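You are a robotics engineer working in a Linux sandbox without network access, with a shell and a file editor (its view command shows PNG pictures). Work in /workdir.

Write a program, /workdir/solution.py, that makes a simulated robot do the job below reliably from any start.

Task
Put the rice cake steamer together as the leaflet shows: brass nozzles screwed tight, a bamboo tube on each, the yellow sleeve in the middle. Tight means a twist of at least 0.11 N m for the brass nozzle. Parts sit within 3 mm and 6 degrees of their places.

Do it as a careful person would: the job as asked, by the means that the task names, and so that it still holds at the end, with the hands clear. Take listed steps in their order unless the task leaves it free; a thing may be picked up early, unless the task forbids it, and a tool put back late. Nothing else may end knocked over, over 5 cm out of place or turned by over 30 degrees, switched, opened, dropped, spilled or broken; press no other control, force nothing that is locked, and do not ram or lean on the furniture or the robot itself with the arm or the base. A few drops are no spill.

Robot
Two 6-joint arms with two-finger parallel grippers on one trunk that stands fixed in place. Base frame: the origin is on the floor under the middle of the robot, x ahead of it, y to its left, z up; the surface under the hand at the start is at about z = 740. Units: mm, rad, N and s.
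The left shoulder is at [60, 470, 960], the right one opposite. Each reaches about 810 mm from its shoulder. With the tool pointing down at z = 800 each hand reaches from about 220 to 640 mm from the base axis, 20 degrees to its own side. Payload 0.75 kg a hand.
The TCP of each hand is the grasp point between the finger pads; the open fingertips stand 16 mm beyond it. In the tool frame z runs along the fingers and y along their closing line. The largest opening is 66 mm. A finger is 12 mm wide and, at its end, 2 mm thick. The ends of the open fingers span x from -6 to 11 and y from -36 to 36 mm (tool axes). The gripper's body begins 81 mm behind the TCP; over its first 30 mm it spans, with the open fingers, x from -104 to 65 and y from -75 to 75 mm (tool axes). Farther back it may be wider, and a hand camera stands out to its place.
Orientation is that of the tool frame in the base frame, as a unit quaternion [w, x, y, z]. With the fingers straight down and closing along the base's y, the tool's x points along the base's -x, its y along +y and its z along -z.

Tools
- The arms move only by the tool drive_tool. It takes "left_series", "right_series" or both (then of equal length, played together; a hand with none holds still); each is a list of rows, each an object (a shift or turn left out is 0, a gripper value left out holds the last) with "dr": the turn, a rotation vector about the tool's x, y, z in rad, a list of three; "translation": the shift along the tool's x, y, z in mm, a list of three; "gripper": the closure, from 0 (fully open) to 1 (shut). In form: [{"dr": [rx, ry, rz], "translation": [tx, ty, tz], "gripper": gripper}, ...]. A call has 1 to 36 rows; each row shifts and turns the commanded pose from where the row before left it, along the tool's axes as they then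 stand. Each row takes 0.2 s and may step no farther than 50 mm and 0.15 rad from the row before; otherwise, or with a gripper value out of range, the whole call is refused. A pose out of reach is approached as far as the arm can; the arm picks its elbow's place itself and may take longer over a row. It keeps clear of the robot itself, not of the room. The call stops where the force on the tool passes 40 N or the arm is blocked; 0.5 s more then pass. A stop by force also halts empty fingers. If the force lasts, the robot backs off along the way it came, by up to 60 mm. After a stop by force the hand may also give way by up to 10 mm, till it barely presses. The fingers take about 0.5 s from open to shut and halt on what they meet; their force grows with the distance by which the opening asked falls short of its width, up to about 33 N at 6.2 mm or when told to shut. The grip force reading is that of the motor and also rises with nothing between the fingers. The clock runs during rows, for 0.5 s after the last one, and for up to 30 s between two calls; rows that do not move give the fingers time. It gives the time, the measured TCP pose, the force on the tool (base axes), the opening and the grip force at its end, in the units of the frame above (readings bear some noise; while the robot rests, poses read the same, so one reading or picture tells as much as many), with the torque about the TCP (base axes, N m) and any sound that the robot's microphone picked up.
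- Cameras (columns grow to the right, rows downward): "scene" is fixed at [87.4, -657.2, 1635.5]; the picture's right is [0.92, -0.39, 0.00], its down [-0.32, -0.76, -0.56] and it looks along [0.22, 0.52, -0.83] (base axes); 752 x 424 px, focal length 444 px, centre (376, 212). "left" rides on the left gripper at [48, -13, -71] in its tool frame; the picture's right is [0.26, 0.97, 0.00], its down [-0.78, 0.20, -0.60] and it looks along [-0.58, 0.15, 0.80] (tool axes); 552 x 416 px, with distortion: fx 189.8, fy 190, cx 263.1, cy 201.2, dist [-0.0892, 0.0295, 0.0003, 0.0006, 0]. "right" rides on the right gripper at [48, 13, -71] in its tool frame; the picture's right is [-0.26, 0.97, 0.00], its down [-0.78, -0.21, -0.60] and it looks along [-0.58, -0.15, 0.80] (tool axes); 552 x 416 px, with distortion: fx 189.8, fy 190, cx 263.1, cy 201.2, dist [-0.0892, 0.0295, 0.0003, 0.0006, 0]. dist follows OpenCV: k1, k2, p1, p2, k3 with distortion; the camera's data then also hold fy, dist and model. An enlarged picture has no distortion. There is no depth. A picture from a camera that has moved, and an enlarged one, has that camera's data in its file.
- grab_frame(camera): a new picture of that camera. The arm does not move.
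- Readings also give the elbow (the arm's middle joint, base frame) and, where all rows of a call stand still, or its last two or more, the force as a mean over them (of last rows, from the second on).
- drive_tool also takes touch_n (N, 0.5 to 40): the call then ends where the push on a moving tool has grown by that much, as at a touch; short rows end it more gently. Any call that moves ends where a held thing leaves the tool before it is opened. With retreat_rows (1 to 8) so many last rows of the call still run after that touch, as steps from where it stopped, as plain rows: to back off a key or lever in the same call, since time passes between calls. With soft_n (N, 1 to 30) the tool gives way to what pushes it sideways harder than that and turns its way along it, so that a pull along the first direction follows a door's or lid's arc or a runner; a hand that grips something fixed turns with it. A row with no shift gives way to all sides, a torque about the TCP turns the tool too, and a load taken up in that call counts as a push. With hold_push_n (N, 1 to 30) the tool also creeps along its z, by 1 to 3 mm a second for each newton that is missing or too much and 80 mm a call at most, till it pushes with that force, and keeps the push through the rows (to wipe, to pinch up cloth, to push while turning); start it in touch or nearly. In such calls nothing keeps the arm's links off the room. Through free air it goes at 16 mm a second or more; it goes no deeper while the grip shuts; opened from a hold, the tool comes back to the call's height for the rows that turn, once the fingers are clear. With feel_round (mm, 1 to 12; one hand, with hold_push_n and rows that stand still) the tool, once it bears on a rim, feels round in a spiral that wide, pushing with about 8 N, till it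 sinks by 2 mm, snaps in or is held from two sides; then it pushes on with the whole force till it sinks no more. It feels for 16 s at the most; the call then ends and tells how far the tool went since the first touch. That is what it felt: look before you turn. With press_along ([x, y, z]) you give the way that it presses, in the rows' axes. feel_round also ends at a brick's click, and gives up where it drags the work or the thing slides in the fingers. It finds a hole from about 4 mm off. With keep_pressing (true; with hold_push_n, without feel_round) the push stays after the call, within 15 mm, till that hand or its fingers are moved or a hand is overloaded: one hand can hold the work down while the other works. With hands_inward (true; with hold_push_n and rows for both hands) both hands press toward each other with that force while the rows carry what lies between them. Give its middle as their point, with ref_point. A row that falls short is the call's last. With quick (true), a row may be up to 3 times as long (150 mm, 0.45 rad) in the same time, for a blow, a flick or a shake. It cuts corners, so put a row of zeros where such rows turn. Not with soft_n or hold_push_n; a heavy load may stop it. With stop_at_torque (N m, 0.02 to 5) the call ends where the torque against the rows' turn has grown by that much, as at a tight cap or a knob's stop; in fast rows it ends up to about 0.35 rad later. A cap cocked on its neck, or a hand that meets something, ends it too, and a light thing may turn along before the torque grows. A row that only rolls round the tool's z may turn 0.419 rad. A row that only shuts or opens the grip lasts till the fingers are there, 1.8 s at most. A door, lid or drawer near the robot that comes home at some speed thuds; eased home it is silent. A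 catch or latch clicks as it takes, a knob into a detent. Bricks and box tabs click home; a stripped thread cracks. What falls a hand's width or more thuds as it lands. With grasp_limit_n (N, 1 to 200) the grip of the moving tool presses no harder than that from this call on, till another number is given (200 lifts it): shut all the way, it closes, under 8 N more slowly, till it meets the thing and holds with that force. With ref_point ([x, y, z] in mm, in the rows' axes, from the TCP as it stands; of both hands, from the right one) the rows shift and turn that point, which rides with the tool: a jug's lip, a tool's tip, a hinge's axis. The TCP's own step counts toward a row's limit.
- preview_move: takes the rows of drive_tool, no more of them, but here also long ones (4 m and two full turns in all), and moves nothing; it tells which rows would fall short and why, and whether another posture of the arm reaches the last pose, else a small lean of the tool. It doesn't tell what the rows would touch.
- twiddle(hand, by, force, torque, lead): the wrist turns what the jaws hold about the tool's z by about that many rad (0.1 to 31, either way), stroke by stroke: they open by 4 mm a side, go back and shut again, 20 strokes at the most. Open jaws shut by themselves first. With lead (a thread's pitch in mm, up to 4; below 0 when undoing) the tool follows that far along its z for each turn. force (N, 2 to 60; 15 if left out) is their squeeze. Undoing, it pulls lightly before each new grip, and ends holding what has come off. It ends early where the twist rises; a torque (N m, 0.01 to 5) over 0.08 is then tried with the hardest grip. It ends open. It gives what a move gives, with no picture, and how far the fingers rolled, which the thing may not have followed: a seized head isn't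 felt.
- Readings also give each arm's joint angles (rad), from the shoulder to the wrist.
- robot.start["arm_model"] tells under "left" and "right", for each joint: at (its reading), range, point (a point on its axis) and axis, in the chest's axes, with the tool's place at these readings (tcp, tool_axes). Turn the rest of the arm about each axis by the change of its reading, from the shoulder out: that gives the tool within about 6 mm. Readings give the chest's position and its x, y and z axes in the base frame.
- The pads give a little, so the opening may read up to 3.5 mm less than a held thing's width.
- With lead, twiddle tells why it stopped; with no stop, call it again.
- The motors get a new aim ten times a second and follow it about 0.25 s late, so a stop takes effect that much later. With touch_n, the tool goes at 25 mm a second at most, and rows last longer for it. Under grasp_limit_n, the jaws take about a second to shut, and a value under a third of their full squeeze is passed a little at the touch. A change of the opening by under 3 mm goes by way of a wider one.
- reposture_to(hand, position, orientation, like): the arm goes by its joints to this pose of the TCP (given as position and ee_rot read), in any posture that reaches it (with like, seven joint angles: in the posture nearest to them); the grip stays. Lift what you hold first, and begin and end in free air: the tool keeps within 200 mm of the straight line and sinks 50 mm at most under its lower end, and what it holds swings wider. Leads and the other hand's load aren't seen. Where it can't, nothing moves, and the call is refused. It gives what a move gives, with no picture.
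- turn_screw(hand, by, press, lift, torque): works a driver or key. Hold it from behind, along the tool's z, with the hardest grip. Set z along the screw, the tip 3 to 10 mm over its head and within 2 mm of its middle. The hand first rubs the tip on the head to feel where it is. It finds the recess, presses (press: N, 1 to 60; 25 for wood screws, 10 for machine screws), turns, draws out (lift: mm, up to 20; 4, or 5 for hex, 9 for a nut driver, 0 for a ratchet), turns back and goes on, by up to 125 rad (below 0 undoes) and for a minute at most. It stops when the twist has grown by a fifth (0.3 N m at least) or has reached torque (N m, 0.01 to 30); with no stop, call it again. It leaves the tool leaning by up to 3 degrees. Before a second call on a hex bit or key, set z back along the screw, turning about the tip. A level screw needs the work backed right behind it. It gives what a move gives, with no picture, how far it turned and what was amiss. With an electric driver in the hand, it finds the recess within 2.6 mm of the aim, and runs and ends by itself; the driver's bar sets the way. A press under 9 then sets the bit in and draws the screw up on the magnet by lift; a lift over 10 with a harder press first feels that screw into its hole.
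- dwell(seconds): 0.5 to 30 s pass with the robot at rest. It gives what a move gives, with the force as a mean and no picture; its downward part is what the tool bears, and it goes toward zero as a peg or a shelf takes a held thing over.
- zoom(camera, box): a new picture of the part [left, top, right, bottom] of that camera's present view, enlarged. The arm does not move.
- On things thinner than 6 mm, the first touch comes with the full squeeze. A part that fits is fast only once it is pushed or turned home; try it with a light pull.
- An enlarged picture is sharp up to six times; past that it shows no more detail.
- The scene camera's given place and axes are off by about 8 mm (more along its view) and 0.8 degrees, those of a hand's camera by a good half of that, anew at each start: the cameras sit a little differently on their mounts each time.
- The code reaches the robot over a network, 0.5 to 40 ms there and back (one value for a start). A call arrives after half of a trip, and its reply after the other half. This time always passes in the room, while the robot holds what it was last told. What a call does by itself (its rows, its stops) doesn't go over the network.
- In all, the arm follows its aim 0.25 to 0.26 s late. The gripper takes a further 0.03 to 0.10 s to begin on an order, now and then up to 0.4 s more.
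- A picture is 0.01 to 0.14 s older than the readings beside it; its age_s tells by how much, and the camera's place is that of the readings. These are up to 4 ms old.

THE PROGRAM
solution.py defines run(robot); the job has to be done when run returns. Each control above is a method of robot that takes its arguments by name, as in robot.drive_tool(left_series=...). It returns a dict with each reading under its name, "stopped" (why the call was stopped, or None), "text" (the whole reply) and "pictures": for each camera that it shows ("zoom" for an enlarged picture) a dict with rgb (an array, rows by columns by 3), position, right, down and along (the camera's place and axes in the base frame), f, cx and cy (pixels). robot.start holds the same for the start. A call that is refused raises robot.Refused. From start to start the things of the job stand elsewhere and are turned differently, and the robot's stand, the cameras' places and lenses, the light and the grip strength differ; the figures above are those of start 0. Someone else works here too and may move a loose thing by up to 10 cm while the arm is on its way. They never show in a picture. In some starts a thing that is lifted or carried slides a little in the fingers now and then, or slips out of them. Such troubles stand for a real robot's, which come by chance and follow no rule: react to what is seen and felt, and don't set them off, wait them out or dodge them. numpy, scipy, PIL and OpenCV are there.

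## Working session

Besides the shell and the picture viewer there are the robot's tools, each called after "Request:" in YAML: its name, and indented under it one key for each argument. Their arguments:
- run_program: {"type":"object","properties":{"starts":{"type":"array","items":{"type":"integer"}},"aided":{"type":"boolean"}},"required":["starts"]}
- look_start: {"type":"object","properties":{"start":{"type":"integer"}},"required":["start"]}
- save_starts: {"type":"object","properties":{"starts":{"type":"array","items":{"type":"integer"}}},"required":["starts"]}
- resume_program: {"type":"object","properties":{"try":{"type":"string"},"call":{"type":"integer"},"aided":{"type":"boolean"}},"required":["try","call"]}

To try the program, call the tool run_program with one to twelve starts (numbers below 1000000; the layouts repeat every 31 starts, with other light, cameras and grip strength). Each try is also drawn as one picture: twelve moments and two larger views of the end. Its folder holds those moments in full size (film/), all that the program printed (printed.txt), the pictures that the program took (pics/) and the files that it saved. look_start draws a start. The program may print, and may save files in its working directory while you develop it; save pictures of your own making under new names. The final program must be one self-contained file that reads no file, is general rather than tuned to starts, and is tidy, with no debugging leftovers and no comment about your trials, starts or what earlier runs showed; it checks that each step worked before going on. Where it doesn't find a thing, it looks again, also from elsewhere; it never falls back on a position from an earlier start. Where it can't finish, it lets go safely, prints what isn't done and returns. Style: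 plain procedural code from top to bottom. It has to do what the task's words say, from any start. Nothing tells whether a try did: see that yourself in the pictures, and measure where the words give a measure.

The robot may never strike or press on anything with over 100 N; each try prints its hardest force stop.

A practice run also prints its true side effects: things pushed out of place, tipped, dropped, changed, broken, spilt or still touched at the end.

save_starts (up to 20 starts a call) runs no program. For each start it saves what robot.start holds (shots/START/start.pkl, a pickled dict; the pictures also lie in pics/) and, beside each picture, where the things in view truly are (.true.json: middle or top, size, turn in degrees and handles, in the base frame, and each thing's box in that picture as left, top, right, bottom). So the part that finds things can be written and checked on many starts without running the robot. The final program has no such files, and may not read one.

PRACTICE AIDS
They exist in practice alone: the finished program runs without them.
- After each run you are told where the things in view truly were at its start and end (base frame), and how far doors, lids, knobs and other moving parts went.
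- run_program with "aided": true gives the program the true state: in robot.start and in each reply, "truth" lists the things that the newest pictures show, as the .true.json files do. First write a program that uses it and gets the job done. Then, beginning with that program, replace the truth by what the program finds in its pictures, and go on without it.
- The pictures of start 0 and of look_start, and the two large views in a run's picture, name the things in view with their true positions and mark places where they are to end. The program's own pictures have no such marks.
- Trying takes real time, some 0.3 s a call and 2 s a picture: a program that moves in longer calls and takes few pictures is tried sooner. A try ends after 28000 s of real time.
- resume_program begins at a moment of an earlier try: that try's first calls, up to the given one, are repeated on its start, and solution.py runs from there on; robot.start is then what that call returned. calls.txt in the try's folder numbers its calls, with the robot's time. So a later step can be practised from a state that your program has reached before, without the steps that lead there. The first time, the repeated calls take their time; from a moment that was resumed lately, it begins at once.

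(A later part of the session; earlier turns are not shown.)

```bash
cd /workdir; cat src/a_core.py src/b_move.py
```

```text
"""Puts the rice cake steamer together: lid, three screwed nozzles, three tubes, three sleeves.

The hand cameras first calibrate the arms and find the parts. Every part is measured again just
before it is gripped, while it is held, and after it is let go. Lengths are in mm, angles in rad.
"""
from types import SimpleNamespace as Bag

import cv2
import numpy as np
from scipy.spatial.transform import Rotation

S = Bag()  # the robot, its last reply, and what is known of the arms and of the things
X, Y, Z = np.eye(3)


class Trouble(Exception):
    """A step didn't go as it should."""


# ---------------------------------------------------------------- poses, as 4 x 4 matrices or arrays of them

def unit(v):
    return v / np.linalg.norm(v, axis=-1, keepdims=True)


def length(v):
    return np.linalg.norm(v, axis=-1)


def at(p):
    p = np.asarray(p, float)
    T = np.zeros(p.shape[:-1] + (4, 4)) + np.eye(4)
    T[..., :3, 3] = p
    return T


def about(axis, angle):
    """A turn about X, Y or Z."""
    k = int(np.argmax(axis))
    i, j = (k + 1) % 3, (k + 2) % 3
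    T = np.zeros(np.shape(angle) + (4, 4)) + np.eye(4)
    T[..., i, i] = T[..., j, j] = np.cos(angle)
    T[..., j, i], T[..., i, j] = np.sin(angle), -np.sin(angle)
    return T


def frame(R, p):
    T = at(p)
    T[..., :3, :3] = R
    return T


def turn(vector):
    return cv2.Rodrigues(np.asarray(vector, float))[0]


def turn_vector(R):
    return Rotation.from_matrix(R).as_rotvec()


def place(T):
    return T[..., :3, 3]


def apply(T, points):
    return points @ np.swapaxes(T[..., :3, :3], -1, -2) + (place(T) if T.ndim == 2 else place(T)[..., None, :])


def inverse(T):
    return np.linalg.inv(T)


def between(A, B, share):
    R = A[:3, :3] @ turn(share * turn_vector(A[:3, :3].T @ B[:3, :3]))
    return frame(R, place(A) + share * (place(B) - place(A)))


def gap(A, B):
    """The distance and the angle between two poses."""
    return length(place(A) - place(B)), length(turn_vector(A[:3, :3].T @ B[:3, :3]))


def tilt_of(T):
    return np.arccos(np.clip(T[..., 2, 2], -1, 1))


def yaw_of(T):
    return np.arctan2(T[..., 1, 0], T[..., 0, 0])


def pointing(p, heading=0.0, lean=0.0):
    """A tool pose with the fingers down, leaning toward the heading; the camera looks that way too."""
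    return at(p) @ about(Z, heading) @ about(Y, np.pi - np.asarray(lean))


def grid(*axes):
    return np.stack(np.meshgrid(*axes, indexing="ij"), -1).reshape(-1, len(axes)).astype(float)


# ---------------------------------------------------------------- the arms

SIDE = {"left": 1, "right": -1}
ELBOW_OFFSET, UPPER_ARM, FOREARM, HAND, WIDEST = 59.55, 300.0, 300.0, 199.7, 66.0
JOINT_LOW = np.array([-2.2, -1.5, 0.42, -2.7, 0.22, -2.95])
JOINT_HIGH = np.array([2.2, 1.17, 2.7, 2.7, 2.1, 2.95])


def shoulder(hand):
    return np.array([60.0, SIDE[hand] * 470.0, 960.0])


def forward(hand, q):
    s, q = -SIDE[hand], np.moveaxis(q, -1, 0)
    elbow = at(shoulder(hand)) @ about(Z, s * q[0]) @ about(Y, q[1]) @ at([ELBOW_OFFSET, 0, UPPER_ARM])
    wrist = elbow @ about(Y, q[2]) @ at(FOREARM * Z)
    return wrist @ about(Z, s * q[3]) @ about(Y, q[4]) @ about(Z, s * q[5]) @ at(HAND * Z)


def backward(hand, T):
    """The joint angles of tool poses; NaN where the arm is too short."""
    s, w = -SIDE[hand], place(T) - HAND * T[..., :3, 2] - shoulder(hand)
    upper, span = np.hypot(ELBOW_OFFSET, UPPER_ARM), length(w)
    span = np.where((span > 100) & (span < upper + FOREARM), span, np.nan)
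    waist, slope = np.arctan2(w[..., 1], w[..., 0]), np.arctan2(length(w[..., :2]), w[..., 2])
    first = slope - np.arccos((upper**2 + span**2 - FOREARM**2) / (2 * upper * span))
    first -= np.arctan2(ELBOW_OFFSET, UPPER_ARM)
    second = slope + np.arccos((FOREARM**2 + span**2 - upper**2) / (2 * FOREARM * span))
    M = about(Y, -second) @ about(Z, -waist) @ T
    return np.stack([s * waist, first, second - first, s * np.arctan2(M[..., 1, 2], M[..., 0, 2]),
                     tilt_of(M), s * np.arctan2(M[..., 2, 1], -M[..., 2, 0])], -1)


def slack(hand, q):
    """How far true joint angles are from the nearest limit; below 0 if out of reach."""
    q = q - S.arm[hand].offsets
    return np.nan_to_num(np.minimum(q - JOINT_LOW, JOINT_HIGH - q).min(-1), nan=-1)


# ---------------------------------------------------------------- moving the soft arms

JOINT_BAND = np.array([0.0013, 0.0105, 0.0033, 0.003, 0.0015, 0.0015])  # half of the friction's dead band
JOINT_STILL = np.array([0.0005, 0.0007, 0.001, 0.004, 0.004, 0.006])


def read_pose(hand):
    w, x, y, z = S.reply[hand + "_ee_rot"]
    return frame(Rotation.from_quat([x, y, z, w]).as_matrix(), S.reply[hand + "_position"])


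def motors(hand):
    """The motors' angles, refined by the finer reading of the tool's pose."""
    coarse = np.array(S.reply[hand + "_joint angles"])[[0, 1, 3, 4, 5, 6]]
    fine = backward(hand, read_pose(hand))
    return fine if np.abs(fine - coarse).max() < 0.02 else coarse


def joints(hand):
    return motors(hand) + S.arm[hand].offsets


def tool(hand):
    """Where the tool truly is."""
    return forward(hand, joints(hand))


def opening(hand):
    return S.reply[hand + "_opening"]


def forget_aim(hand):
    """At the start and after a stop, the robot's aim lies where the arm stands."""
    arm = S.arm[hand]
    arm.aim, arm.sag, arm.way = motors(hand), np.zeros(6), np.zeros(6)


def send(hand, rows, **options):
    for k in range(0, len(rows), 36):
        S.reply = S.robot.drive_tool(**{hand + "_series": rows[k:k + 36]}, **options)
        if S.reply["stopped"] or "out of reach" in S.reply["text"]:
            forget_aim(hand)
            raise Trouble(f"the {hand} arm " + ("was stopped" if S.reply["stopped"] else "fell short"))


def drive(hand, path):
    """Drive through true joint angles. Each joint's aim leads by its sag and by its friction band."""
    arm = S.arm[hand]
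    if np.isnan(path).any() or slack(hand, path).min() < min(-0.06, slack(hand, joints(hand)) - 0.02):
        raise Trouble(f"a pose is out of the {hand} arm's reach")
    last = turned = motors(hand)
    aim, way, lead, rows = arm.aim, arm.way, arm.aim - last, []
    for q in path - arm.offsets:
        moving = np.abs(q - last) > JOINT_STILL
        flips = moving & (np.sign(q - last) != way)
        way = np.where(moving, np.sign(q - last), way)
        lead = np.where(flips, arm.sag + way * JOINT_BAND, lead)
        turned, last = np.where(flips, last, turned), np.where(moving, q, last)
        A, B = forward(hand, aim), forward(hand, last + lead)
        far, angle = gap(A, B)
        n = int(max(far / 48, angle / 0.145)) + 1
        for k in range(n):
            step = inverse(between(A, B, k / n)) @ between(A, B, (k + 1) / n)
            rows.append({"translation": place(step).tolist(), "dr": turn_vector(step[:3, :3]).tolist()})
        aim = last + lead
    send(hand, rows + [{}])
    q = motors(hand)
    if np.abs(aim - q).max() > 0.25:
        forget_aim(hand)
        raise Trouble(f"the {hand} arm didn't get where it was sent")
    arm.sag = np.where((q - turned) * way > 0.003, aim - q - way * JOINT_BAND, arm.sag)
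    arm.aim, arm.way = aim, way


def step_to(hand, T):
    drive(hand, backward(hand, T[None]))


def eased(rows):
    """Shares of a way, one for each row, that begin and end gently."""
    n = max(1, int(np.ceil(rows)))
    steps = np.ones(n) if n < 3 else np.r_[0.3, 0.7, np.ones(n - 2), 0.7, 0.3]
    return np.cumsum(steps) / steps.sum()


def line(hand, T, speed=80):
    """Move straight to a pose."""
    A = tool(hand)
    far, angle = gap(A, T)
    drive(hand, backward(hand, np.array([between(A, T, s) for s in eased(max(far, 300 * angle) / (0.2 * speed))])))


def rise(hand, height, speed=80):
    line(hand, at(height * Z) @ tool(hand), speed)


def settle(hand, T, point=np.zeros(3), within=0.6, axes=(1, 1, 1)):
    """Correct what the soft joints leave over, till a point of the tool's frame is where T has it along these axes."""
    for _ in range(6):
        A = tool(hand)
        miss, askew = (apply(T, point) - apply(A, point)) * axes, all(axes) and gap(A, T)[1] > 0.015
        if length(miss * [1, 1, 0.5]) < within and not askew:
            return
        step_to(hand, T if askew else at(0.9 * miss) @ A)


def roll(hand, angle, push=0.0):
    """Turn the last joint alone, and follow along the tool's z."""
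    arm, n = S.arm[hand], int(abs(angle) / 0.41) + 1
    send(hand, [{"dr": [0, 0, float(angle / n)], "translation": [0, 0, float(push / n)]}] * n + [{}])
    arm.aim = backward(hand, forward(hand, arm.aim) @ at(push * Z) @ about(Z, angle))
    arm.way[5] = np.sign(-SIDE[hand] * angle) or arm.way[5]


def jaws(hand, width):
    send(hand, [{"gripper": float(1 - min(width, WIDEST) / WIDEST)}])


def swing_path(hand, a, b, speed=180):
    """Joint angles from a to b, one set for each row."""
    tips = place(forward(hand, a + np.linspace(0, 1, 7)[:, None] * (b - a)))
    rows = max(length(np.diff(tips, axis=0)).sum() / (0.2 * speed), np.abs(b - a).max() / (0.2 * speed / 270))
    return a + eased(rows)[:, None] * (b - a)
```

```bash
cd /workdir; cat src/c_see.py src/d_calib.py
```

```text
# ---------------------------------------------------------------- pictures, outlines and fits

def make_view(picture, camera, width):
    """A picture with its camera's true pose and its colour gradients."""
    rgb = picture["rgb"]
    soft = np.log(cv2.GaussianBlur(rgb.astype(np.float32), (0, 0), 0.8) + 30)
    gx, gy = (cv2.Sobel(soft, cv2.CV_32F, a, 1 - a, scale=2500).astype(np.int16) for a in (1, 0))
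    k1, k2, p1, p2 = np.array(picture.get("dist", np.zeros(5)), float)[:4]
    grain = np.percentile(length(gx[::3, ::3]), 30)
    return Bag(rgb=rgb, gx=gx, gy=gy, width=width, camera=camera, lens=(k1, k2, p1, p2),
               f=np.array([picture["f"], picture.get("fy", picture["f"])]),
               centre=np.array([picture["cx"], picture["cy"]]), faint=max(240, 3.5 * grain),
               usable=np.ones(rgb.shape[:2], bool))


def project(view, points):
    """Pixels and depths of points. What lies outside of the lens's field gets a pixel off the picture."""
    v = (points - place(view.camera)) @ view.camera[:3, :3]
    depth = np.maximum(v[..., 2], 1e-3)
    x, y = np.clip(v[..., 0] / depth, -2.3, 2.3), np.clip(v[..., 1] / depth, -2.3, 2.3)
    k1, k2, p1, p2 = view.lens
    r = x * x + y * y
    bulge = 1 + r * (k1 + k2 * r)
    pixels = np.stack([x * bulge + 2 * p1 * x * y + p2 * (r + 2 * x * x),
                       y * bulge + p1 * (r + 2 * y * y) + 2 * p2 * x * y], -1)
    return pixels * view.f + view.centre, depth


def lookup(image, pixels, outside=0):
    u, v = np.rint(pixels[..., 0]).astype(int), np.rint(pixels[..., 1]).astype(int)
    inside = (u >= 2) & (v >= 2) & (u < image.shape[1] - 2) & (v < image.shape[0] - 2)
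    values = image[np.where(inside, v, 0), np.where(inside, u, 0)]
    values[~inside] = outside
    return values


def loop(half_x, half_y, radius, z, x=0.0, y=0.0, spacing=2.5):
    """Points and tangents round a level rectangle with round corners."""
    a = np.linspace(0, 2 * np.pi, max(24, 4 * int(np.pi * radius / spacing / 2)), endpoint=False) + 0.01
    c, s = np.cos(a), np.sin(a)
    parts = [np.c_[x + np.sign(c) * (half_x - radius) + radius * c,
                   y + np.sign(s) * (half_y - radius) + radius * s, z + 0 * a, -s, c, 0 * a]]
    for sign in (1, -1):
        if half_x > radius:
            parts.append(stroke([x - half_x + radius, y + sign * half_y, z], [x + half_x - radius, y + sign * half_y, z], 4))
        if half_y > radius:
            parts.append(stroke([x + sign * half_x, y - half_y + radius, z], [x + sign * half_x, y + half_y - radius, z], 4))
    return np.vstack(parts)


def ring(radius, z, x=0.0, y=0.0):
    return loop(radius, radius, radius, z, x, y)


def stroke(a, b, spacing=2.5):
    a, b = np.array(a, float), np.array(b, float)
    n = max(2, int(length(b - a) / spacing))
    return np.c_[a + (b - a) * ((np.arange(n)[:, None] + 0.5) / n), np.tile(unit(b - a), (n, 1))]


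def shape(lines=(), rods=(), blocks=(), slabs=()):
    """Edges (lines), upright cylinders (x, y, radius, foot, top) and boxes (low, high corner).

    Rods and blocks show their silhouettes and hide what is behind them; slabs only hide."""
    return Bag(lines=list(lines), rods=list(rods), blocks=list(blocks), slabs=list(slabs))


def inside(form, points):
    """Which points lie in the form's solids."""
    out = np.zeros(len(points), bool)
    for low, high in form.blocks + form.slabs:
        out |= ((points > low) & (points < high)).all(1)
    for x, y, radius, foot, top in form.rods:
        out |= (length(points[:, :2] - [x, y]) < radius) & (points[:, 2] > foot) & (points[:, 2] < top)
    return out


def hidden(form, eye, points):
    """Which points the form's solids hide from the eye; all in the form's frame."""
    d = points - eye
    d = np.where(np.abs(d) < 1e-9, 1e-9, d)
    out = np.zeros(len(points), bool)
    for low, high in form.blocks + form.slabs:
        a, b = (np.add(low, 0.3) - eye) / d, (np.subtract(high, 0.3) - eye) / d
        near, far = np.minimum(a, b).max(1), np.maximum(a, b).min(1)
        out |= (near < far) & (near < 1) & (far > 0)
    for x, y, radius, foot, top in form.rods:
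        e = eye[:2] - [x, y]
        flat = (d[:, :2] ** 2).sum(1)
        mid = -(d[:, :2] @ e) / flat
        half = np.sqrt(np.maximum(mid**2 - (e @ e - (radius - 0.3) ** 2) / flat, 0))
        a, b = (foot + 0.3 - eye[2]) / d[:, 2], (top - 0.3 - eye[2]) / d[:, 2]
        near, far = np.maximum(mid - half, np.minimum(a, b)), np.minimum(mid + half, np.maximum(a, b))
        out |= (near < far) & (near < 1) & (far > 0)
    return out


def outline(form, eye):
    """Points and tangents of the edges that an eye sees; all in the form's frame."""
    parts = list(form.lines)
    for x, y, radius, foot, top in form.rods:
        e = eye[:2] - [x, y]
        if length(e) > radius + 1:
            for sign in (1, -1):
                a = np.arctan2(e[1], e[0]) + sign * np.arccos(radius / length(e))
                p = [x + radius * np.cos(a), y + radius * np.sin(a)]
                parts.append(stroke([*p, foot], [*p, top], 3.5))
    for low, high in form.blocks:
        faces = [(low, np.less(eye, low)), (high, np.greater(eye, high))]
        for k in range(3):
            i, j = (k + 1) % 3, (k + 2) % 3
            for at_i, shows_i in faces:
                for at_j, shows_j in faces:
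                    if shows_i[i] != shows_j[j]:
                        a, b = np.zeros(3), np.zeros(3)
                        a[[i, j, k]], b[[i, j, k]] = (at_i[i], at_j[j], low[k] + 1), (at_i[i], at_j[j], high[k] - 1)
                        parts.append(stroke(a, b))
    edges = np.vstack(parts)
    return edges[~hidden(form, eye, edges[:, :3])]


def visible_edges(view, form, T, others):
    eye = place(view.camera)
    edges = outline(form, apply(inverse(T), eye))
    points, tangents = apply(T, edges[:, :3]), edges[:, 3:] @ T[:3, :3].T
    shown = lookup(view.usable, project(view, points)[0], False)
    for other in others:
        back = inverse(other.pose)
        shown &= ~hidden(other.form, apply(back, eye), apply(back, points))
    return points[shown], tangents[shown]


def match_edges(view, points, tangents, reach):
    """For each point: how far the picture's edge lies beside it (mm), how clear it is, and
    how that distance changes as the point moves."""
    pixels, depth = project(view, points)
    slope = np.stack([project(view, points + 0.1 * e)[0] - pixels for e in np.eye(3)], -1) / 0.1
    along = unit(np.einsum("nij,nj->ni", slope, tangents) + 1e-9)
    across = np.c_[-along[:, 1], along[:, 0]]
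    pull = np.einsum("ni,nij->nj", across, slope)
    scale = length(pull)
    span = np.maximum(reach * scale, 1.6)
    steps = np.arange(-np.ceil(min(span.max(), 60)) - 1, np.ceil(min(span.max(), 60)) + 1.1, 0.7)
    steps -= steps.mean()
    probes = (pixels[:, None] + steps[:, None] * across[:, None]).astype(np.float32)
    gx, gy = (cv2.remap(g, probes, None, cv2.INTER_LINEAR) for g in (view.gx, view.gy))
    a, b = across[:, :1, None], across[:, 1:, None]
    crossing = length(gx * a + gy * b)
    strength = (crossing - 1.5 * length(gy * a - gx * b)) * lookup(view.usable, probes, False)
    left, mid, right = crossing[:, :-2], crossing[:, 1:-1], crossing[:, 2:]
    strength, steps = strength[:, 1:-1], steps[1:-1]
    peaks = (mid >= left) & (mid > right) & (strength > 0.5 * view.faint)
    clear = strength / (np.abs(strength) + view.faint)
    merit = peaks * clear * np.exp(-0.7 * (steps / span[:, None]) ** 2) * (np.abs(steps) <= span[:, None])
    n, best = np.arange(len(points)), merit.argmax(1)
    fine = 0.35 * (right - left)[n, best] / np.maximum((2 * mid - left - right)[n, best], 1e-9)
    found = merit[n, best] > 0
    return np.where(found, steps[best] + fine, 0) / scale, found * clear[n, best], pull / scale[:, None], scale


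def robust_step(found, reach, firm, away):
    """A least-squares step that discounts stray edges, and the share of the edges that match after it.

    found has a row for each edge point: its distance, clearness and scale, and the distance's derivatives."""
    off, clear, scale, J = found[:, 0], found[:, 1], found[:, 2], found[:, 3:]
    spread, step = np.hypot(0.3, 0.4 / scale), np.zeros(len(away))
    for loose in (0.6 * reach, 0.4 * reach, 0.25 * reach, 0.25 * reach):
        w = clear / (1 + ((off - J @ step) / np.maximum(loose, spread)) ** 2) ** 2 / spread**2 / 6
        step = np.linalg.solve(J.T @ (J * w[:, None]) + firm, J.T @ (w * off) - firm @ away)
    return step, np.mean(clear * np.exp(-0.5 * ((off - J @ step) / (1.3 * spread)) ** 2))


def fit(views, form, T, shift, tilt, reaches, others=()):
    """Move a pose till the form's outline lies on the pictures' edges. Gives it and the share that matches.

    shift (mm) and tilt (degrees) tell how far it may move along and about the base's axes."""
    first, firm, share = T, np.diag(1 / (np.r_[shift, np.radians(tilt)] + 1e-5) ** 2), 0.0
    for reach in reaches:
        found = []
        for view in views:
            points, tangents = visible_edges(view, form, T, others)
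            if len(points) >= 15:
                off, clear, pull, scale = match_edges(view, points, tangents, reach)
                found.append(np.c_[off, clear, scale, pull, np.cross(points - place(T), pull)])
        if not found:
            return first, 0.0
        away = np.r_[place(T) - place(first), turn_vector(T[:3, :3] @ first[:3, :3].T)]
        step, share = robust_step(np.vstack(found), reach, firm, away)
        T = frame(turn(step[3:]) @ T[:3, :3], place(T) + step[:3])
    return T, share


def scan(views, form, poses, shifts, step, others=(), count=2):
    """The poses whose outlines lie best on the pictures' edges, each tried at all the shifts (step mm apart)."""
    scores = np.zeros((len(poses), len(shifts)))
    for view in views:
        doubled = ((view.gx + np.complex64(1j) * view.gy) ** 2).sum(2)
        doubled *= view.usable / (np.abs(doubled) + np.float32(1.5 * view.faint) ** 2)
        blur = np.clip(0.35 * step * view.f[0] / project(view, place(poses[0]))[1], 0.7, 12)
        field = cv2.GaussianBlur(np.dstack([doubled.real, doubled.imag]), (0, 0), blur).view(np.complex64)[..., 0]
        field *= max(1, blur / 2)
        for score, T in zip(scores, poses):
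            points, tangents = visible_edges(view, form, T, others)
            few = slice(0, None, len(points) // 70 + 1)
            along = (project(view, points[few] + 0.1 * tangents[few])[0] - project(view, points[few])[0]) @ [1, 1j]
            found = lookup(field, project(view, points[few] + shifts[:, None])[0])
            score -= (found * np.exp(-2j * np.angle(along))).real.sum(1) / (len(along) + 15)
    return [at(shifts[scores[k].argmax()]) @ poses[k] for k in np.argsort(-scores.max(1))[:count]]


# ---------------------------------------------------------------- where the cameras and the hands truly are

# One finger in the tool's axes, y counted from half of the opening: three edges, and solids that cover it.
FINGER_EDGES = [[(-3.0, 0.3, 13), (-23.05, 6.0, -40)], [(7.9, 3.4, 13.3), (16.54, 22.44, -30)],
                [(-0.3, 0.05, 16), (5.9, 0.2, 16)]]
FINGER_HULLS = [[(-1.8, 0, 16), (7.4, 0.2, 16), (7.4, 2.2, 16), (16.5, 22.4, -30), (19, 7, -45), (-30, 7.5, -56),
                 (-20, 30, -45)],
                [(16.5, 8, -30), (20, 22, -33), (20, 44, -37), (24, 44, -48), (24, 8, -48), (-30, 7.5, -56),
                 (-30, 7, -85), (10, 7, -80), (10, 50, -75)]]
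SPREAD = np.r_[np.radians([0.4, 0.7, 1.0, 2.5, 2.5, 2.5]), [0.4] * 3, np.radians([0.25] * 3)]  # joints, then mount


def given_pose(picture):
    axes = np.array([picture["right"], picture["down"], picture["along"]], float).T
    return frame(Rotation.from_matrix(axes).as_matrix(), picture["position"])


def finger_points(points, side, width):
    return (np.array(points, float) + [0, width / 2, 0]) * [1, side, 1]


def finger_edges(width):
    return [stroke(*finger_points(edge, side, width), 1.5) for side in (1, -1) for edge in FINGER_EDGES]


def mask_fingers(view, mount):
    seen_from_tool = Bag(**{**vars(view), "camera": mount})
    mask = np.zeros(view.usable.shape, np.uint8)
    for side in (1, -1):
        for hull in FINGER_HULLS:
            corners = finger_points(hull, side, view.width)
            shares = np.linspace(0, 1, 5)[:, None, None, None]
            cloud = (corners + shares * (corners[:, None] - corners)).reshape(-1, 3)
            cv2.fillConvexPoly(mask, cv2.convexHull(np.rint(project(seen_from_tool, cloud)[0]).astype(np.int32)), 1)
    margin = 2 * int(view.f[0] / 70) + 1
    view.usable = cv2.dilate(mask, np.ones((margin, margin), np.uint8)) == 0


def camera_of(hand, angles):
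    """The true pose of a hand's camera at these motor angles."""
    return forward(hand, angles + S.arm[hand].offsets) @ S.arm[hand].mount


def hand_view(hand, picture):
    """A picture's own pose tells the motors' angles more finely than the readings do."""
    angles = backward(hand, given_pose(picture) @ inverse(S.arm[hand].given_mount))
    angles = angles if np.abs(angles - picture["angles"]).max() < 0.03 else picture["angles"]
    view = make_view(picture, camera_of(hand, angles), picture["width"])
    view.hand, view.angles = hand, angles
    mask_fingers(view, S.arm[hand].mount)
    return view


def snapshot(hand, box=None):
    """A picture of a hand's camera, or of a part of its field, with the arm at rest."""
    S.reply = S.robot.dwell(seconds=0.5)
    if box is None:
        picture = S.robot.grab_frame(camera=hand)["pictures"][hand]
    else:
        picture = S.robot.zoom(camera=hand, box=[int(side) for side in box])["pictures"]["zoom"]
    return {**picture, "angles": motors(hand), "width": opening(hand), "tool": read_pose(hand)}


def find_mount(hand, pictures):
    """Find the camera's pose on the hand from the open fingers: they alone stay put in all pictures."""
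    arm, given = S.arm[hand], np.array([inverse(p["tool"]) @ given_pose(p) for p in pictures])
    arm.given_mount = nominal = frame(Rotation.from_matrix(given[:, :3, :3]).mean().as_matrix(), place(given).mean(0))
    steady = np.percentile(np.array([p["rgb"] for p in pictures]), 70, axis=0).astype(np.uint8)
    view = make_view({**pictures[0], "rgb": steady}, nominal, WIDEST)
    light = cv2.GaussianBlur(np.log(steady.mean(2, dtype=np.float32) + 20), (0, 0), 1.5)
    edges = finger_edges(WIDEST)
    inward = np.vstack([np.tile(d, (len(e), 1)) for e, d in zip(edges, [X, -X, -Z] * 2)])[::2] * 1.5
    points = np.vstack(edges)[::2, :3]
    across = np.arange(-14, 14.1, 1.0)
    best, offset = -np.inf, None
    for along in np.arange(-26, 26.1, 2.0):
        shifts = grid(across, across, [along])[:, None] @ nominal[:3, :3].T
        outer, inner = (lookup(light, project(view, points + s * inward - shifts)[0]) for s in (-1, 1))
        contrast = (outer - inner).clip(-1, 0.8).mean(1)
        if contrast.max() > best:
            best, offset = contrast.max(), shifts[contrast.argmax(), 0]
    fingers = shape([e - np.r_[place(nominal) + offset, 0, 0, 0] for e in edges])
    T, share = fit([view], fingers, at(place(nominal)), (8, 8, 8), (0.35,) * 3, (3, 2, 1.5, 1, 0.7, 0.7))
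    if share < 0.4:
        raise Trouble(f"the {hand} camera doesn't show its fingers clearly")
    arm.mount = arm.rough_mount = at(place(nominal) + offset) @ inverse(T) @ nominal


def rays(view, pixels):
    K = np.array([[view.f[0], 0, view.centre[0]], [0, view.f[1], view.centre[1]], [0, 0, 1]])
    flat = cv2.undistortPointsIter(np.array(pixels, float)[:, None], K, np.array(view.lens), None, None, (3, 40, 1e-9))
    return np.c_[flat[:, 0], np.ones(len(flat))]


def tie_points(views):
    """Spots that show in three or more views: rows of (spot, view, ray in the camera's axes)."""
    sift, matcher, found, root = cv2.SIFT_create(1500, contrastThreshold=0.01), cv2.BFMatcher(), [], {}
    for view in views:
        free = cv2.erode(view.usable.astype(np.uint8), np.ones((7, 7), np.uint8))
        keys, looks = sift.detectAndCompute(cv2.cvtColor(view.rgb, cv2.COLOR_RGB2GRAY), free)
        looks = np.sqrt(looks / looks.sum(1, keepdims=True))
        found.append((rays(view, [k.pt for k in keys]), looks))

    def leader(key):
        while root.setdefault(key, key) != key:
            key = root[key]
        return key

    for i, a in enumerate(views):
        for j, b in enumerate(views[:i]):
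            base = b.camera[:3, 3] - a.camera[:3, 3]
            if np.linalg.norm(base) > 400:
                continue
            pairs = np.array([(m.queryIdx, m.trainIdx) for m, n in matcher.knnMatch(found[i][1], found[j][1], k=2)
                              if m.distance < 0.78 * n.distance], int).reshape(-1, 2)
            u, v = found[i][0][pairs[:, 0]], found[j][0][pairs[:, 1]]
            fair = np.abs((unit(np.cross(base, u @ a.camera[:3, :3].T)) * unit(v @ b.camera[:3, :3].T)).sum(1)) < 0.25
            if fair.sum() < 12:
                continue
            agree = cv2.findEssentialMat(u[fair, :2], v[fair, :2], np.eye(3), cv2.RANSAC, 0.999, 0.9 / a.f[0])[1]
            if agree is not None and agree.sum() >= 12:
                for m, n in pairs[fair][agree[:, 0] > 0]:
                    root[leader((i, m))] = leader((j, n))
    tracks = {}
    for key in list(root):
        tracks.setdefault(leader(key), []).append(key)
    tracks = [t for t in tracks.values() if len({i for i, _ in t}) == len(t) >= 3]
    return np.array([(k, i, *unit(found[i][0][m])) for k, track in enumerate(tracks) for i, m in track])


def triangulate(ties, cameras, weights):
    """The spots, and for each sighting its miss (rad) and its distance."""
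    spot, T = ties[:, 0].astype(int), cameras[ties[:, 1].astype(int)]
    d = np.einsum("nij,nj->ni", T[:, :3, :3], ties[:, 2:])
    A = (np.eye(3) - d[:, :, None] * d[:, None, :]) * weights[:, None, None]
    rows = np.c_[A.reshape(-1, 9), np.einsum("nij,nj->ni", A, T[:, :3, 3])]
    sums = np.stack([np.bincount(spot, column) for column in rows.T], 1)
    spots = np.linalg.solve(sums[:, :9].reshape(-1, 3, 3) + 1e-9 * np.eye(3), sums[:, 9:, None])[..., 0]
    v = spots[spot] - T[:, :3, 3]
    return spots, np.cross(unit(v), d), np.linalg.norm(v, axis=1)


def assume(errors, views):
    """Take these errors of the joints and of the cameras' mounts, in units of SPREAD. Gives the views' cameras."""
    for arm, e in zip(S.arm.values(), errors.reshape(2, -1) * SPREAD):
        arm.offsets, arm.mount = e[:6], at(e[6:9]) @ arm.rough_mount @ frame(turn(e[9:]), 0 * Z)
    for view in views:
        view.camera = camera_of(view.hand, view.angles)
    return np.array([view.camera for view in views])


def calibrate(views):
    """Find the errors that make all views agree. Gives them, how firm they are, and well-seen spots of the room."""
    ties = tie_points(views)
    if len(ties) < 150:
        raise Trouble("the pictures have too little in common to calibrate the arms")
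    errors, trust, near = np.zeros(2 * len(SPREAD)), np.ones(len(ties)), 1.0
    for _ in range(14):
        spots, miss, distance = triangulate(ties, assume(errors, views), trust * near)
        miss = length(miss)
        trust, near = 1 / (1 + (miss / max(0.002, 1.5 * np.median(miss))) ** 2), (300 / distance.clip(100, 3000)) ** 2
        r = [(triangulate(ties, assume(errors + 1e-3 * e, views), trust * near)[1] * np.sqrt(trust)[:, None]).ravel()
             for e in np.vstack([0 * errors, np.eye(len(errors))])]
        J = (np.array(r[1:]) - r[0]).T / 1e-3 / 0.012
        firm = J.T @ J + np.eye(len(errors))
        errors -= np.linalg.solve(firm, J.T @ r[0] / 0.012 + errors)
    assume(errors, views)
    return errors, firm, spots[np.bincount(ties[:, 0].astype(int), miss > 0.006) == 0]


def refine(views, things, errors, firm):
    """Improve the calibration, and the places of level things with it: their sizes and heights are known."""
    n, first = len(errors), errors
    for reach in (8, 6, 4, 3, 2, 1.5, 1.2, 1):
        nudged = np.array([assume(errors + 1e-3 * e, views) for e in np.eye(n)])
        motion = (nudged @ inverse(assume(errors, views)) - np.eye(4)) / 1e-3
        found = []
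        for view, moves in zip(views, np.swapaxes(motion, 0, 1)):
            for k, thing in enumerate(things):
                if length(place(view.camera) - place(thing.pose)) > 400:
                    continue
                points, tangents = visible_edges(view, thing.form, thing.pose, but(thing, S.things))
                if len(points) >= 20:
                    off, clear, pull, scale = match_edges(view, points, tangents, reach)
                    own = np.zeros((len(points), len(things), 3))
                    own[:, k] = np.c_[pull[:, :2], np.cross(points - place(thing.pose), pull)[:, 2] / 100]
                    found.append(np.c_[off, clear, scale, -(apply(moves, points) * pull).sum(2).T, own.reshape(len(off), -1)])
        held = np.eye(n + 3 * len(things)) / 25
        held[:n, :n] = firm
        step = robust_step(np.vstack(found), reach, held, np.r_[errors - first, np.zeros(3 * len(things))])[0]
        errors = errors + step[:n]
        for thing, (x, y, yaw) in zip(things, step[n:].reshape(-1, 3)):
            thing.pose = at([x, y, 0]) @ thing.pose @ about(Z, yaw / 100)
    assume(errors, views)
```

```bash
cd /workdir; cat src/e_parts.py src/f_find.py
```

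```text
# ---------------------------------------------------------------- the things, each from the middle of its foot

TABLE, BOARD, RIM, SKIRT = 740.0, 10.0, 65.0, 8.0
PLATE, STUD_TOP, STUDS, TAB_Y = 12.0, 21.1, (-70.0, 0.0, 70.0), 50.9
DISC_TOP, THREAD = 12.0, 4.5  # a nozzle rests THREAD over the plate before it is screwed down
LID_SEAT = at((RIM - SKIRT) * Z)


def board_form(half_x, half_y, pegs):
    return shape([loop(half_x, half_y, 1, BOARD)], [(x, 44, 8, BOARD, 23) for x in pegs],
                 [([-half_x, half_y - 6, BOARD], [half_x, half_y, 32])], [([-half_x, -half_y, 0], [half_x, half_y, BOARD])])


FORMS = {
    "boiler": shape([loop(115, 55, 8.5, RIM), loop(113, 53, 6.5, RIM)],
                    blocks=[([115, -21.6, 43], [133, 21.6, 48]), ([-133, -21.6, 43], [-115, 21.6, 48])],
                    slabs=[([-115, -55, 0], [115, 55, RIM - 1])]),
    "lid": shape([loop(116.4, 56.8, 9.5, PLATE)] + [ring(r, STUD_TOP, x) for x in STUDS for r in (4.7, 3.3)],
                 [(x, 0, 5.8, PLATE, STUD_TOP - 2) for x in STUDS],
                 [([-17.4, y - 3.5, PLATE], [17.4, y + 3.5, 29]) for y in (-TAB_Y, TAB_Y)],
                 [([-117.5, -58, SKIRT - 2], [117.5, 58, PLATE])]),
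    "nozzle": shape([ring(19.9, 0), ring(19.65, DISC_TOP), ring(9, DISC_TOP), ring(7, 35), ring(3.95, 35)],
                    [(0, 0, 19.9, 0, DISC_TOP - 0.2), (0, 0, 9, DISC_TOP, 31)]),
    "tube": shape([ring(r, z) for r in (13.9, 10.3) for z in (0.5, 109.5)], [(0, 0, 14, 0.5, 109.5)]),
    "sleeve": shape([ring(18.2, 0), ring(15, 0), ring(18.2, 55), ring(15, 55)], [(0, 0, 19, 0.5, 54)]),
    "nozzle board": board_form(135, 125, ()),
    "tube board": board_form(110, 110, STUDS),
}
HEIGHT = {"nozzle": 35.0, "tube": 110.0, "sleeve": 55.0}
ROUND_PARTS = [("sleeve", "red"), ("sleeve", "green"), ("sleeve", "yellow")] + 3 * [("tube", "bamboo")] + 3 * [("nozzle", "brass")]


class Thing:
    """stud is the number of the stud that a part has been put on; tight tells that a nozzle is screwed down."""

    def __init__(self, kind, colour=None):
        self.kind, self.colour, self.form = kind, colour, FORMS[kind]
        self.pose, self.stud, self.tight = None, None, False

    def __str__(self):
        return f"{self.colour} {self.kind}" if self.colour else self.kind


def solids(form):
    """The corners of the form's convex pieces."""
    pieces = [np.vstack([ring(radius, z, x, y)[:, :3] for z in (foot, top)]) for x, y, radius, foot, top in form.rods]
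    return pieces + [grid(*zip(low, high)) for low, high in form.blocks + form.slabs]


def corners(thing):
    return apply(thing.pose, np.vstack(solids(thing.form)))


def thing_cloud(thing):
    points = np.vstack([thing.form.lines[0][::2, :3]] + [piece[::3] for piece in solids(thing.form)])
    return np.vstack([points * [1, 1, share] for share in (0, 0.33, 0.67, 1)])


def middle(thing):
    return corners(thing).mean(0)


def but(thing, things):
    """The other things, as far as their places are known."""
    return [t for t in things if t is not thing and t.pose is not None]


def beside(thing):
    """The things that stay where they are when this one is carried."""
    return [t for t in but(thing, S.things) if thing is not S.lid or t.stud is None]


def over(thing, points, margin=0.0):
    """Which points lie over a board or over the boiler's body."""
    low, high = thing.form.slabs[0]
    return (np.abs(apply(inverse(thing.pose), points)[..., :2]) < np.add(high[:2], margin)).all(-1)


def level_at(points):
    """The height of the table or board at these points."""
    return TABLE + BOARD * np.any([over(board, points) for board in S.boards], axis=0)


def loose_parts():
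    return [t for t in S.things if t.kind in HEIGHT and t.stud is None]


def mounted(kind, stud):
    return next((t for t in S.things if t.kind == kind and t.stud == stud), None)


def seat(kind, stud, tight=True):
    """Where a part belongs on the lid."""
    height = DISC_TOP if kind != "nozzle" else 0 if tight else THREAD
    return S.lid.pose @ at([STUDS[stud], 0, PLATE + height])


def follow_lid():
    for thing in S.things:
        if thing.stud is not None:
            thing.pose = seat(thing.kind, thing.stud, thing.tight)


def lid_like(T):
    """The lid's pose, or that with a half turn if it is nearer to T."""
    return min((S.lid.pose, S.lid.pose @ about(Z, np.pi)), key=lambda pose: gap(pose, T)[1])


def lid_offset():
    """How far the lid's edge is from its place on the boiler."""
    goal, edge = S.boiler.pose @ LID_SEAT, np.array([110 * X, -110 * X, 50 * Y, -50 * Y])
    return np.abs(apply(inverse(goal) @ lid_like(goal), edge) - edge).max()


def join_lid_and_boiler(T):
    """Both stand level, at the place and the turn of T."""
    S.boiler.pose = at([*place(T)[:2], TABLE]) @ about(Z, yaw_of(T))
    S.lid.pose = S.boiler.pose @ LID_SEAT
    follow_lid()


def note_stud(thing):
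    """Note on which stud a part has been seen to sit, if on any."""
    thing.stud = None
    for stud in range(len(STUDS)):
        local = inverse(seat(thing.kind, stud, False)) @ thing.pose
        if length(local[:2, 3]) < 6 and -8 < local[2, 3] < 3 and tilt_of(local) < 0.15:
            thing.stud = stud


# ---------------------------------------------------------------- finding the things in many views at once

CELL, LAYER, BORDER, FAINT_FIT, FAIR_FIT = 4.0, 8.0, 50, 0.2, 0.33
MAP_X, MAP_Y = np.arange(0, 961, CELL), np.arange(-820, 861, CELL)
COLOURS = ("wood", "bamboo", "brass", "yellow", "red", "green")
OTHER_TILTS = {"nozzle": (((11, 21), 45, 0.55), ((90, 119, 180), 24, 0.3)), "sleeve": (((17,), 45, 0.4),), "tube": ()}


def tints(rgb, white):
    """Warmth, redness and brightness, against the grey of the table."""
    r, g, b = np.moveaxis(np.log(rgb + np.float32(5)) - white, -1, 0)
    return (r + g) / 2 - b, r - g, (r + g) / 2


def balance_colours(hand, views):
    """What grey and what wood look like to a hand's camera."""
    points = grid(np.arange(330, 700, 8), np.arange(-450, 600, 8), [TABLE])
    pixels = [(v, project(v, points)[0]) for v in views if v.hand == hand]
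    rgb = np.vstack([lookup(v.rgb, u)[lookup(v.usable, u, False)] for v, u in pixels])
    logs = np.log(rgb + np.float32(5))
    grey = logs[np.abs(logs[:, 0] - logs[:, 2]) < 0.35]
    S.arm[hand].white = np.median(grey - grey[:, 1:2], 0) + np.median(grey[:, 1])
    warmth, _, brightness = tints(rgb, S.arm[hand].white)
    S.arm[hand].wood = np.median(warmth[(warmth > 0.25) & (warmth < 0.65) & (brightness > -0.1)])


def colours(hand, rgb):
    """How well pixels match each of COLOURS, from 0 to 1."""
    warmth, redness, brightness = tints(rgb, S.arm[hand].white)
    warmth = warmth / S.arm[hand].wood

    def band(value, *knees):
        return np.interp(value, knees, (0, 1, 1, 0))

    golden = band(redness, -0.1, 0.03, 0.5, 0.65)
    return np.stack([band(warmth, 0.45, 0.7, 1.35, 1.7) * band(brightness, -0.9, -0.4, 8, 9) * (redness > -0.1),
                     band(warmth, 1.15, 1.4, 2.2, 2.9) * band(redness - 0.11 * warmth, -0.2, -0.1, 0.05, 0.1),
                     band(warmth, 1.4, 2.0, 4.0, 6.0) * golden, band(warmth, 2.2, 2.9, 20, 21) * golden,
                     band(redness, 0.45, 0.65, 8, 9), band(redness, -9, -8, -0.3, -0.15)], -1)


def overlay(views, z, sample):
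    """The weighted mean of what the views show in a level plane."""
    points = grid(MAP_X, MAP_Y, [z]).reshape(len(MAP_X), len(MAP_Y), 3)
    total, weights = None, np.full(points.shape[:2] + (1,), 0.05, np.float32)
    for view in views:
        x, y, _ = place(view.camera)
        near = tuple(slice(*np.searchsorted(axis, [c - 360, c + 360])) for axis, c in ((MAP_X, x + 120), (MAP_Y, y)))
        pixels = project(view, points[near])[0].astype(np.float32)
        weight = lookup(view.usable, pixels, False) * (250 / length(points[near] - place(view.camera)).clip(200)) ** 3
        values = sample(view, pixels) * weight[..., None].astype(np.float32)
        total = np.zeros(points.shape[:2] + values.shape[2:], values.dtype) if total is None else total
        total[near] += values
        weights[near] += weight[..., None]
    return total / weights


def colour_maps(views, top):
    """For each height up to top, in steps of LAYER: how well each of COLOURS shows there."""
    classes = {id(view): (255 * colours(view.hand, view.rgb)).astype(np.uint8) for view in views}
    return np.array([overlay(views, z, lambda view, pixels: lookup(classes[id(view)], pixels)).astype(np.uint8)
                     for z in np.arange(TABLE + LAYER, top, LAYER)])


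def edge_map(views, z):
    """The edges in a level plane, as complex numbers with twice the direction across them."""
    def sample(view, pixels):
        fine = cv2.resize(pixels, None, fx=2, fy=2)
        gx, gy = (cv2.remap(g, fine, None, cv2.INTER_LINEAR).astype(np.float32) for g in (view.gx, view.gy))
        du, dv = np.moveaxis(cv2.Sobel(fine, -1, 0, 1) + np.complex64(1j) * cv2.Sobel(fine, -1, 1, 0), -1, 0)[..., None]
        doubled = ((gx * du + gy * dv) ** 2).sum(2) / (np.abs(du * dv.conj()) + 1e-6)[..., 0]
        doubled /= np.abs(doubled) + np.float32(1.5 * view.faint) ** 2
        return cv2.GaussianBlur(np.dstack([doubled.real, doubled.imag]), (0, 0), 1.4)[::2, ::2]

    return overlay(views, z, sample) @ [1, 1j]


def moved(image, offset):
    """The inner part of a map, as seen from an offset."""
    i, j = BORDER + int(round(offset[0] / CELL)), BORDER + int(round(offset[1] / CELL))
    return image[i:i + len(MAP_X) - 2 * BORDER, j:j + len(MAP_Y) - 2 * BORDER]


def peaks(scores, poses, count, apart):
    """The best scores and poses, given a map of scores for each pose at the origin."""
    scores = np.array(scores, np.float32)
    best, which, found = scores.max(0), scores.argmax(0), []
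    x, y = MAP_X[BORDER:-BORDER, None], MAP_Y[None, BORDER:-BORDER]
    for _ in range(count):
        i, j = np.unravel_index(best.argmax(), best.shape)
        found.append((best[i, j], at([x[i, 0], y[0, j], 0]) @ poses[which[i, j]]))
        best[np.hypot(x - x[i, 0], y - y[0, j]) < apart] = -9
    return found


def best_first(results):
    return sorted(results, key=lambda result: -result[0])


def flat_guesses(views, wood, kind, feet):
    """Poses at which the outer edge of a boiler, a lid or a board shows."""
    rim, found = FORMS[kind].lines[0], []
    rim = rim[np.abs(rim[:, 3:5]).max(1) > 0.99999][::3]
    for foot in feet:
        edges = edge_map(views, foot + rim[0, 2])
        poses, scores = at(foot * Z) @ about(Z, np.radians(np.arange(0, 180, 3))), []
        for T in poses:
            facing = (edges * np.exp(-2j * yaw_of(T))).real.astype(np.float32)
            score = sum(moved(facing, p) * float(ty**2 - tx**2) for p, (tx, ty) in zip(apply(T, rim[:, :3]), rim[:, 3:5]))
            if "board" in kind:
                score += sum(moved(wood, 0.94 * p) - moved(wood, 1.08 * p) for p in apply(T, rim[:, :3]))
            else:
                score -= sum(moved(wood, 0.7 * p) for p in apply(T, rim[:, :3])) / 2
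            scores.append(score / len(rim))
        found += peaks(scores, poses, 8, 35)
    return [T for _, T in best_first(found)]


def resting_poses(kind, tilts, yaws):
    """A round part over the origin, tilted and turned, with its lowest point at height 0."""
    poses = np.array([about(Z, np.radians(yaw)) @ about(Y, np.radians(tilt)) @ at(-HEIGHT[kind] / 3 * Z)
                      for tilt in tilts for yaw in (yaws if tilt % 180 else [0])])
    return at(-apply(poses, np.vstack(solids(FORMS[kind])))[..., 2:].min(1) * Z) @ poses


def round_guesses(layers, kind, feet, count):
    """Poses at which a round part is filled with its colour, but not what lies beside it."""
    def rings(grow, beyond):
        return np.vstack([ring(radius + grow, z)[::4, :3] for _, _, radius, foot, top in FORMS[kind].rods
                          for z in np.linspace(foot - beyond, top + beyond, int((top - foot) / 16) + 2)])

    def mean_at(points):
        heights = np.clip(np.rint((points[:, 2] - TABLE) / LAYER).astype(int) - 1, 0, len(layers) - 1)
        return sum(moved(layers[k], p) for k, p in zip(heights, points)) / len(points)

    found = []
    for foot in feet:
        for tilt in (0,) if kind == "nozzle" else (0, 90):
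            poses, scores = at(foot * Z) @ resting_poses(kind, [tilt], range(0, 180, 12)), []
            for T in poses:
                hull = cv2.convexHull(apply(T, np.vstack(solids(FORMS[kind])))[:, :2].astype(np.float32))
                beside = [p for p in apply(T, np.vstack([rings(8, -3), rings(-4, 9)]))
                          if cv2.pointPolygonTest(hull, p[:2].tolist(), True) < -5]
                scores.append(mean_at(apply(T, rings(-4, -3))) - 0.6 * mean_at(np.array(beside)))
            found += peaks(scores, poses, count, 26)
    return best_first(found)


def nearest(views, p, count):
    """The views that show a point best."""
    shown = [v for v in views if lookup(v.usable, project(v, p[None])[0], False)[0]]
    return sorted(shown, key=lambda v: length(place(v.camera) - p))[:count]


def best_fit(views, kind, poses, tilt, others):
    """The share and the pose of the best fit near any of the guessed poses."""
    views = nearest(views, apply(poses[0], np.vstack(solids(FORMS[kind]))).mean(0), 6 if kind in HEIGHT else 10)
    across = np.arange(-12, 13, 3)
    poses = scan(views, FORMS[kind], poses, grid(across, across, (-8, -4, 0, 4, 8)), 3, others)
    fits = [fit(views, FORMS[kind], T, (4, 4, 4), tilt, (4, 3, 2, 1.5), others) for T in poses]
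    return best_first((share, T) for T, share in fits)[0]


def clashes(kind, T, others):
    """Whether a round part would share its place with another thing."""
    core = apply(T, grid((-6, 0, 6), (-6, 0, 6), np.linspace(5, HEIGHT[kind] - 5, 8)))
    return any(inside(o.form, apply(inverse(o.pose), core)).any() for o in others)


def find_flat(views, wood, thing, feet, others):
    kind, results = thing.kind, [(FAINT_FIT, None)]
    guesses = flat_guesses(views, wood, kind, feet)
    rivals = [o for o in others if ("board" in o.kind) == ("board" in kind)]
    guesses = [T for T in guesses if place(T)[2] > TABLE + 30 or all(length(place(T) - place(o.pose)) > 110 for o in rivals)]
    for T in guesses[:3]:
        if "board" in kind:
            poses = T @ about(Z, np.radians((0, 180) if kind == "nozzle board" else (0, 90, 180, 270)))
        else:
            poses = T @ about(X, np.array((0, -0.1, 0.1) if kind == "lid" else (0,)))
        results.append(best_fit(views, kind, poses, (4, 4, 3) if kind == "lid" else (0, 0, 3), others))
    thing.pose = best_first(results)[0][1]


def fit_round(views, kind, guess, others):
    """A short part may also lean on a board's edge, and a nozzle may lie in several ways."""
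    share, T = best_fit(views, kind, [guess], (4, 4, 8 * (tilt_of(guess) > 1)), others)
    for tilts, step, enough in OTHER_TILTS[kind]:
        if share < enough and tilt_of(guess) < 1:
            poses = at(place(guess) - 3 * Z) @ resting_poses(kind, tilts, range(0, 360, step))
            share, T = best_first([(share, T), best_fit(views, kind, poses, (8, 8, 8), others)])[0]
    return share, T


def find_round(views, painted, things, feet, others):
    """Find the loose round parts. The surest guesses take their places first."""
    results, others = [], list(others)
    for kind, colour in dict.fromkeys((t.kind, t.colour) for t in things):
        wanted = [t for t in things if t.colour == colour]
        layers = painted[..., COLOURS.index(colour)] / np.float32(255)
        for filled, guess in round_guesses(layers, kind, feet, 3 * len(wanted) + 1):
            if filled < 0.12 or clashes(kind, guess, others):
                continue
            share, T = fit_round(views, kind, guess, others)
            results.append((share * filled**0.3, share, T, wanted))
            thing = next((t for t in wanted if t.pose is None), None)
            if share > 0.4 and not clashes(kind, T, others):
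                thing.pose = T
                others.append(thing)
                if thing is wanted[-1]:
                    break
    for _, share, T, wanted in best_first(results):
        thing = next((t for t in wanted if t.pose is None), None)
        if thing and share > FAINT_FIT and not clashes(thing.kind, T, others):
            thing.pose = T
            others.append(thing)


def confirm(views, thing):
    """Measure a thing where it is believed to be; forget its place if it isn't there."""
    if thing.pose is not None:
        tilt = (0, 0, 3) if thing is S.boiler else (3, 3, 3)
        share, T = best_fit(views, thing.kind, [thing.pose], tilt, but(thing, S.things))
        thing.pose = T if share > FAIR_FIT else None


def straighten(thing):
    """Let a thing rest exactly on the table or on a board. Tells whether it stands level there."""
    if thing.pose[2, 2] < -0.5 and thing.kind in ("tube", "sleeve"):
        thing.pose = thing.pose @ at(HEIGHT[thing.kind] * Z) @ about(X, np.pi)
    foot = place(thing.pose)
    level = TABLE if thing in S.boards else level_at(foot)
    stands = abs(foot[2] - level) < 15 and tilt_of(thing.pose) < np.radians(9 if thing.kind in HEIGHT else 2)
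    if stands:
        x, y, _ = apply(thing.pose, HEIGHT.get(thing.kind, 0) / 2 * Z)
        thing.pose = at([x, y, level]) @ about(Z, yaw_of(thing.pose))
    elif thing.kind in HEIGHT:
        cloud = apply(thing.pose, thing_cloud(thing))
        air = (cloud[:, 2] - level_at(cloud)).min()
        thing.pose = at(-air * Z * (abs(air) < 6)) @ thing.pose
    return stands


def find_things(views):
    """Check the believed places of all things, and search for those that aren't there."""
    painted = colour_maps(views, 865 if S.table is None else 930)
    wood = painted[0, ..., COLOURS.index("wood")] / np.float32(255)
    flat, lid_before = [S.boiler, S.lid] + S.boards, S.lid.pose
    for thing in flat:
        confirm(views, thing)
        if thing.pose is None:
            feet = [TABLE, TABLE + BOARD] + [TABLE + RIM - SKIRT] * (lid_before is not None)
            find_flat(views, wood, thing, feet if thing is S.lid else [TABLE], but(thing, flat))
        if thing.pose is None:
            raise Trouble(f"the {thing.kind} isn't found")
    if lid_before is not None:
        S.lid.pose = lid_like(lid_before)
    follow_lid()
    for thing in S.things:
        if thing.kind in HEIGHT and not thing.tight:
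            thing.stud = None
            confirm(views, thing)
    lost = [t for t in S.things if t.pose is None]
    feet = [TABLE + BOARD / 2] + [TABLE + RIM - SKIRT + PLATE] * S.lid_on
    find_round(views, painted, lost, feet, but(None, S.things))


def find_clutter(spots):
    """Discs that cover what else stands on the table, from the spots of it that the views share."""
    spots = spots[(spots[:, 2] > TABLE + 25) & (spots[:, 2] < TABLE + 450) & (spots[:, 0] > 450)]
    for thing in but(None, S.things + S.boards):
        box, local = np.vstack(solids(thing.form)), apply(inverse(thing.pose), spots)
        spots = spots[((local < box.min(0) - 25) | (local > box.max(0) + 25)).any(1)]
    crowded = (length(spots[:, None] - spots) < 60).sum(1) >= 3
    return [ring(25, z + 25, x, y)[::4, :3] for x, y, z in spots[crowded]]
```

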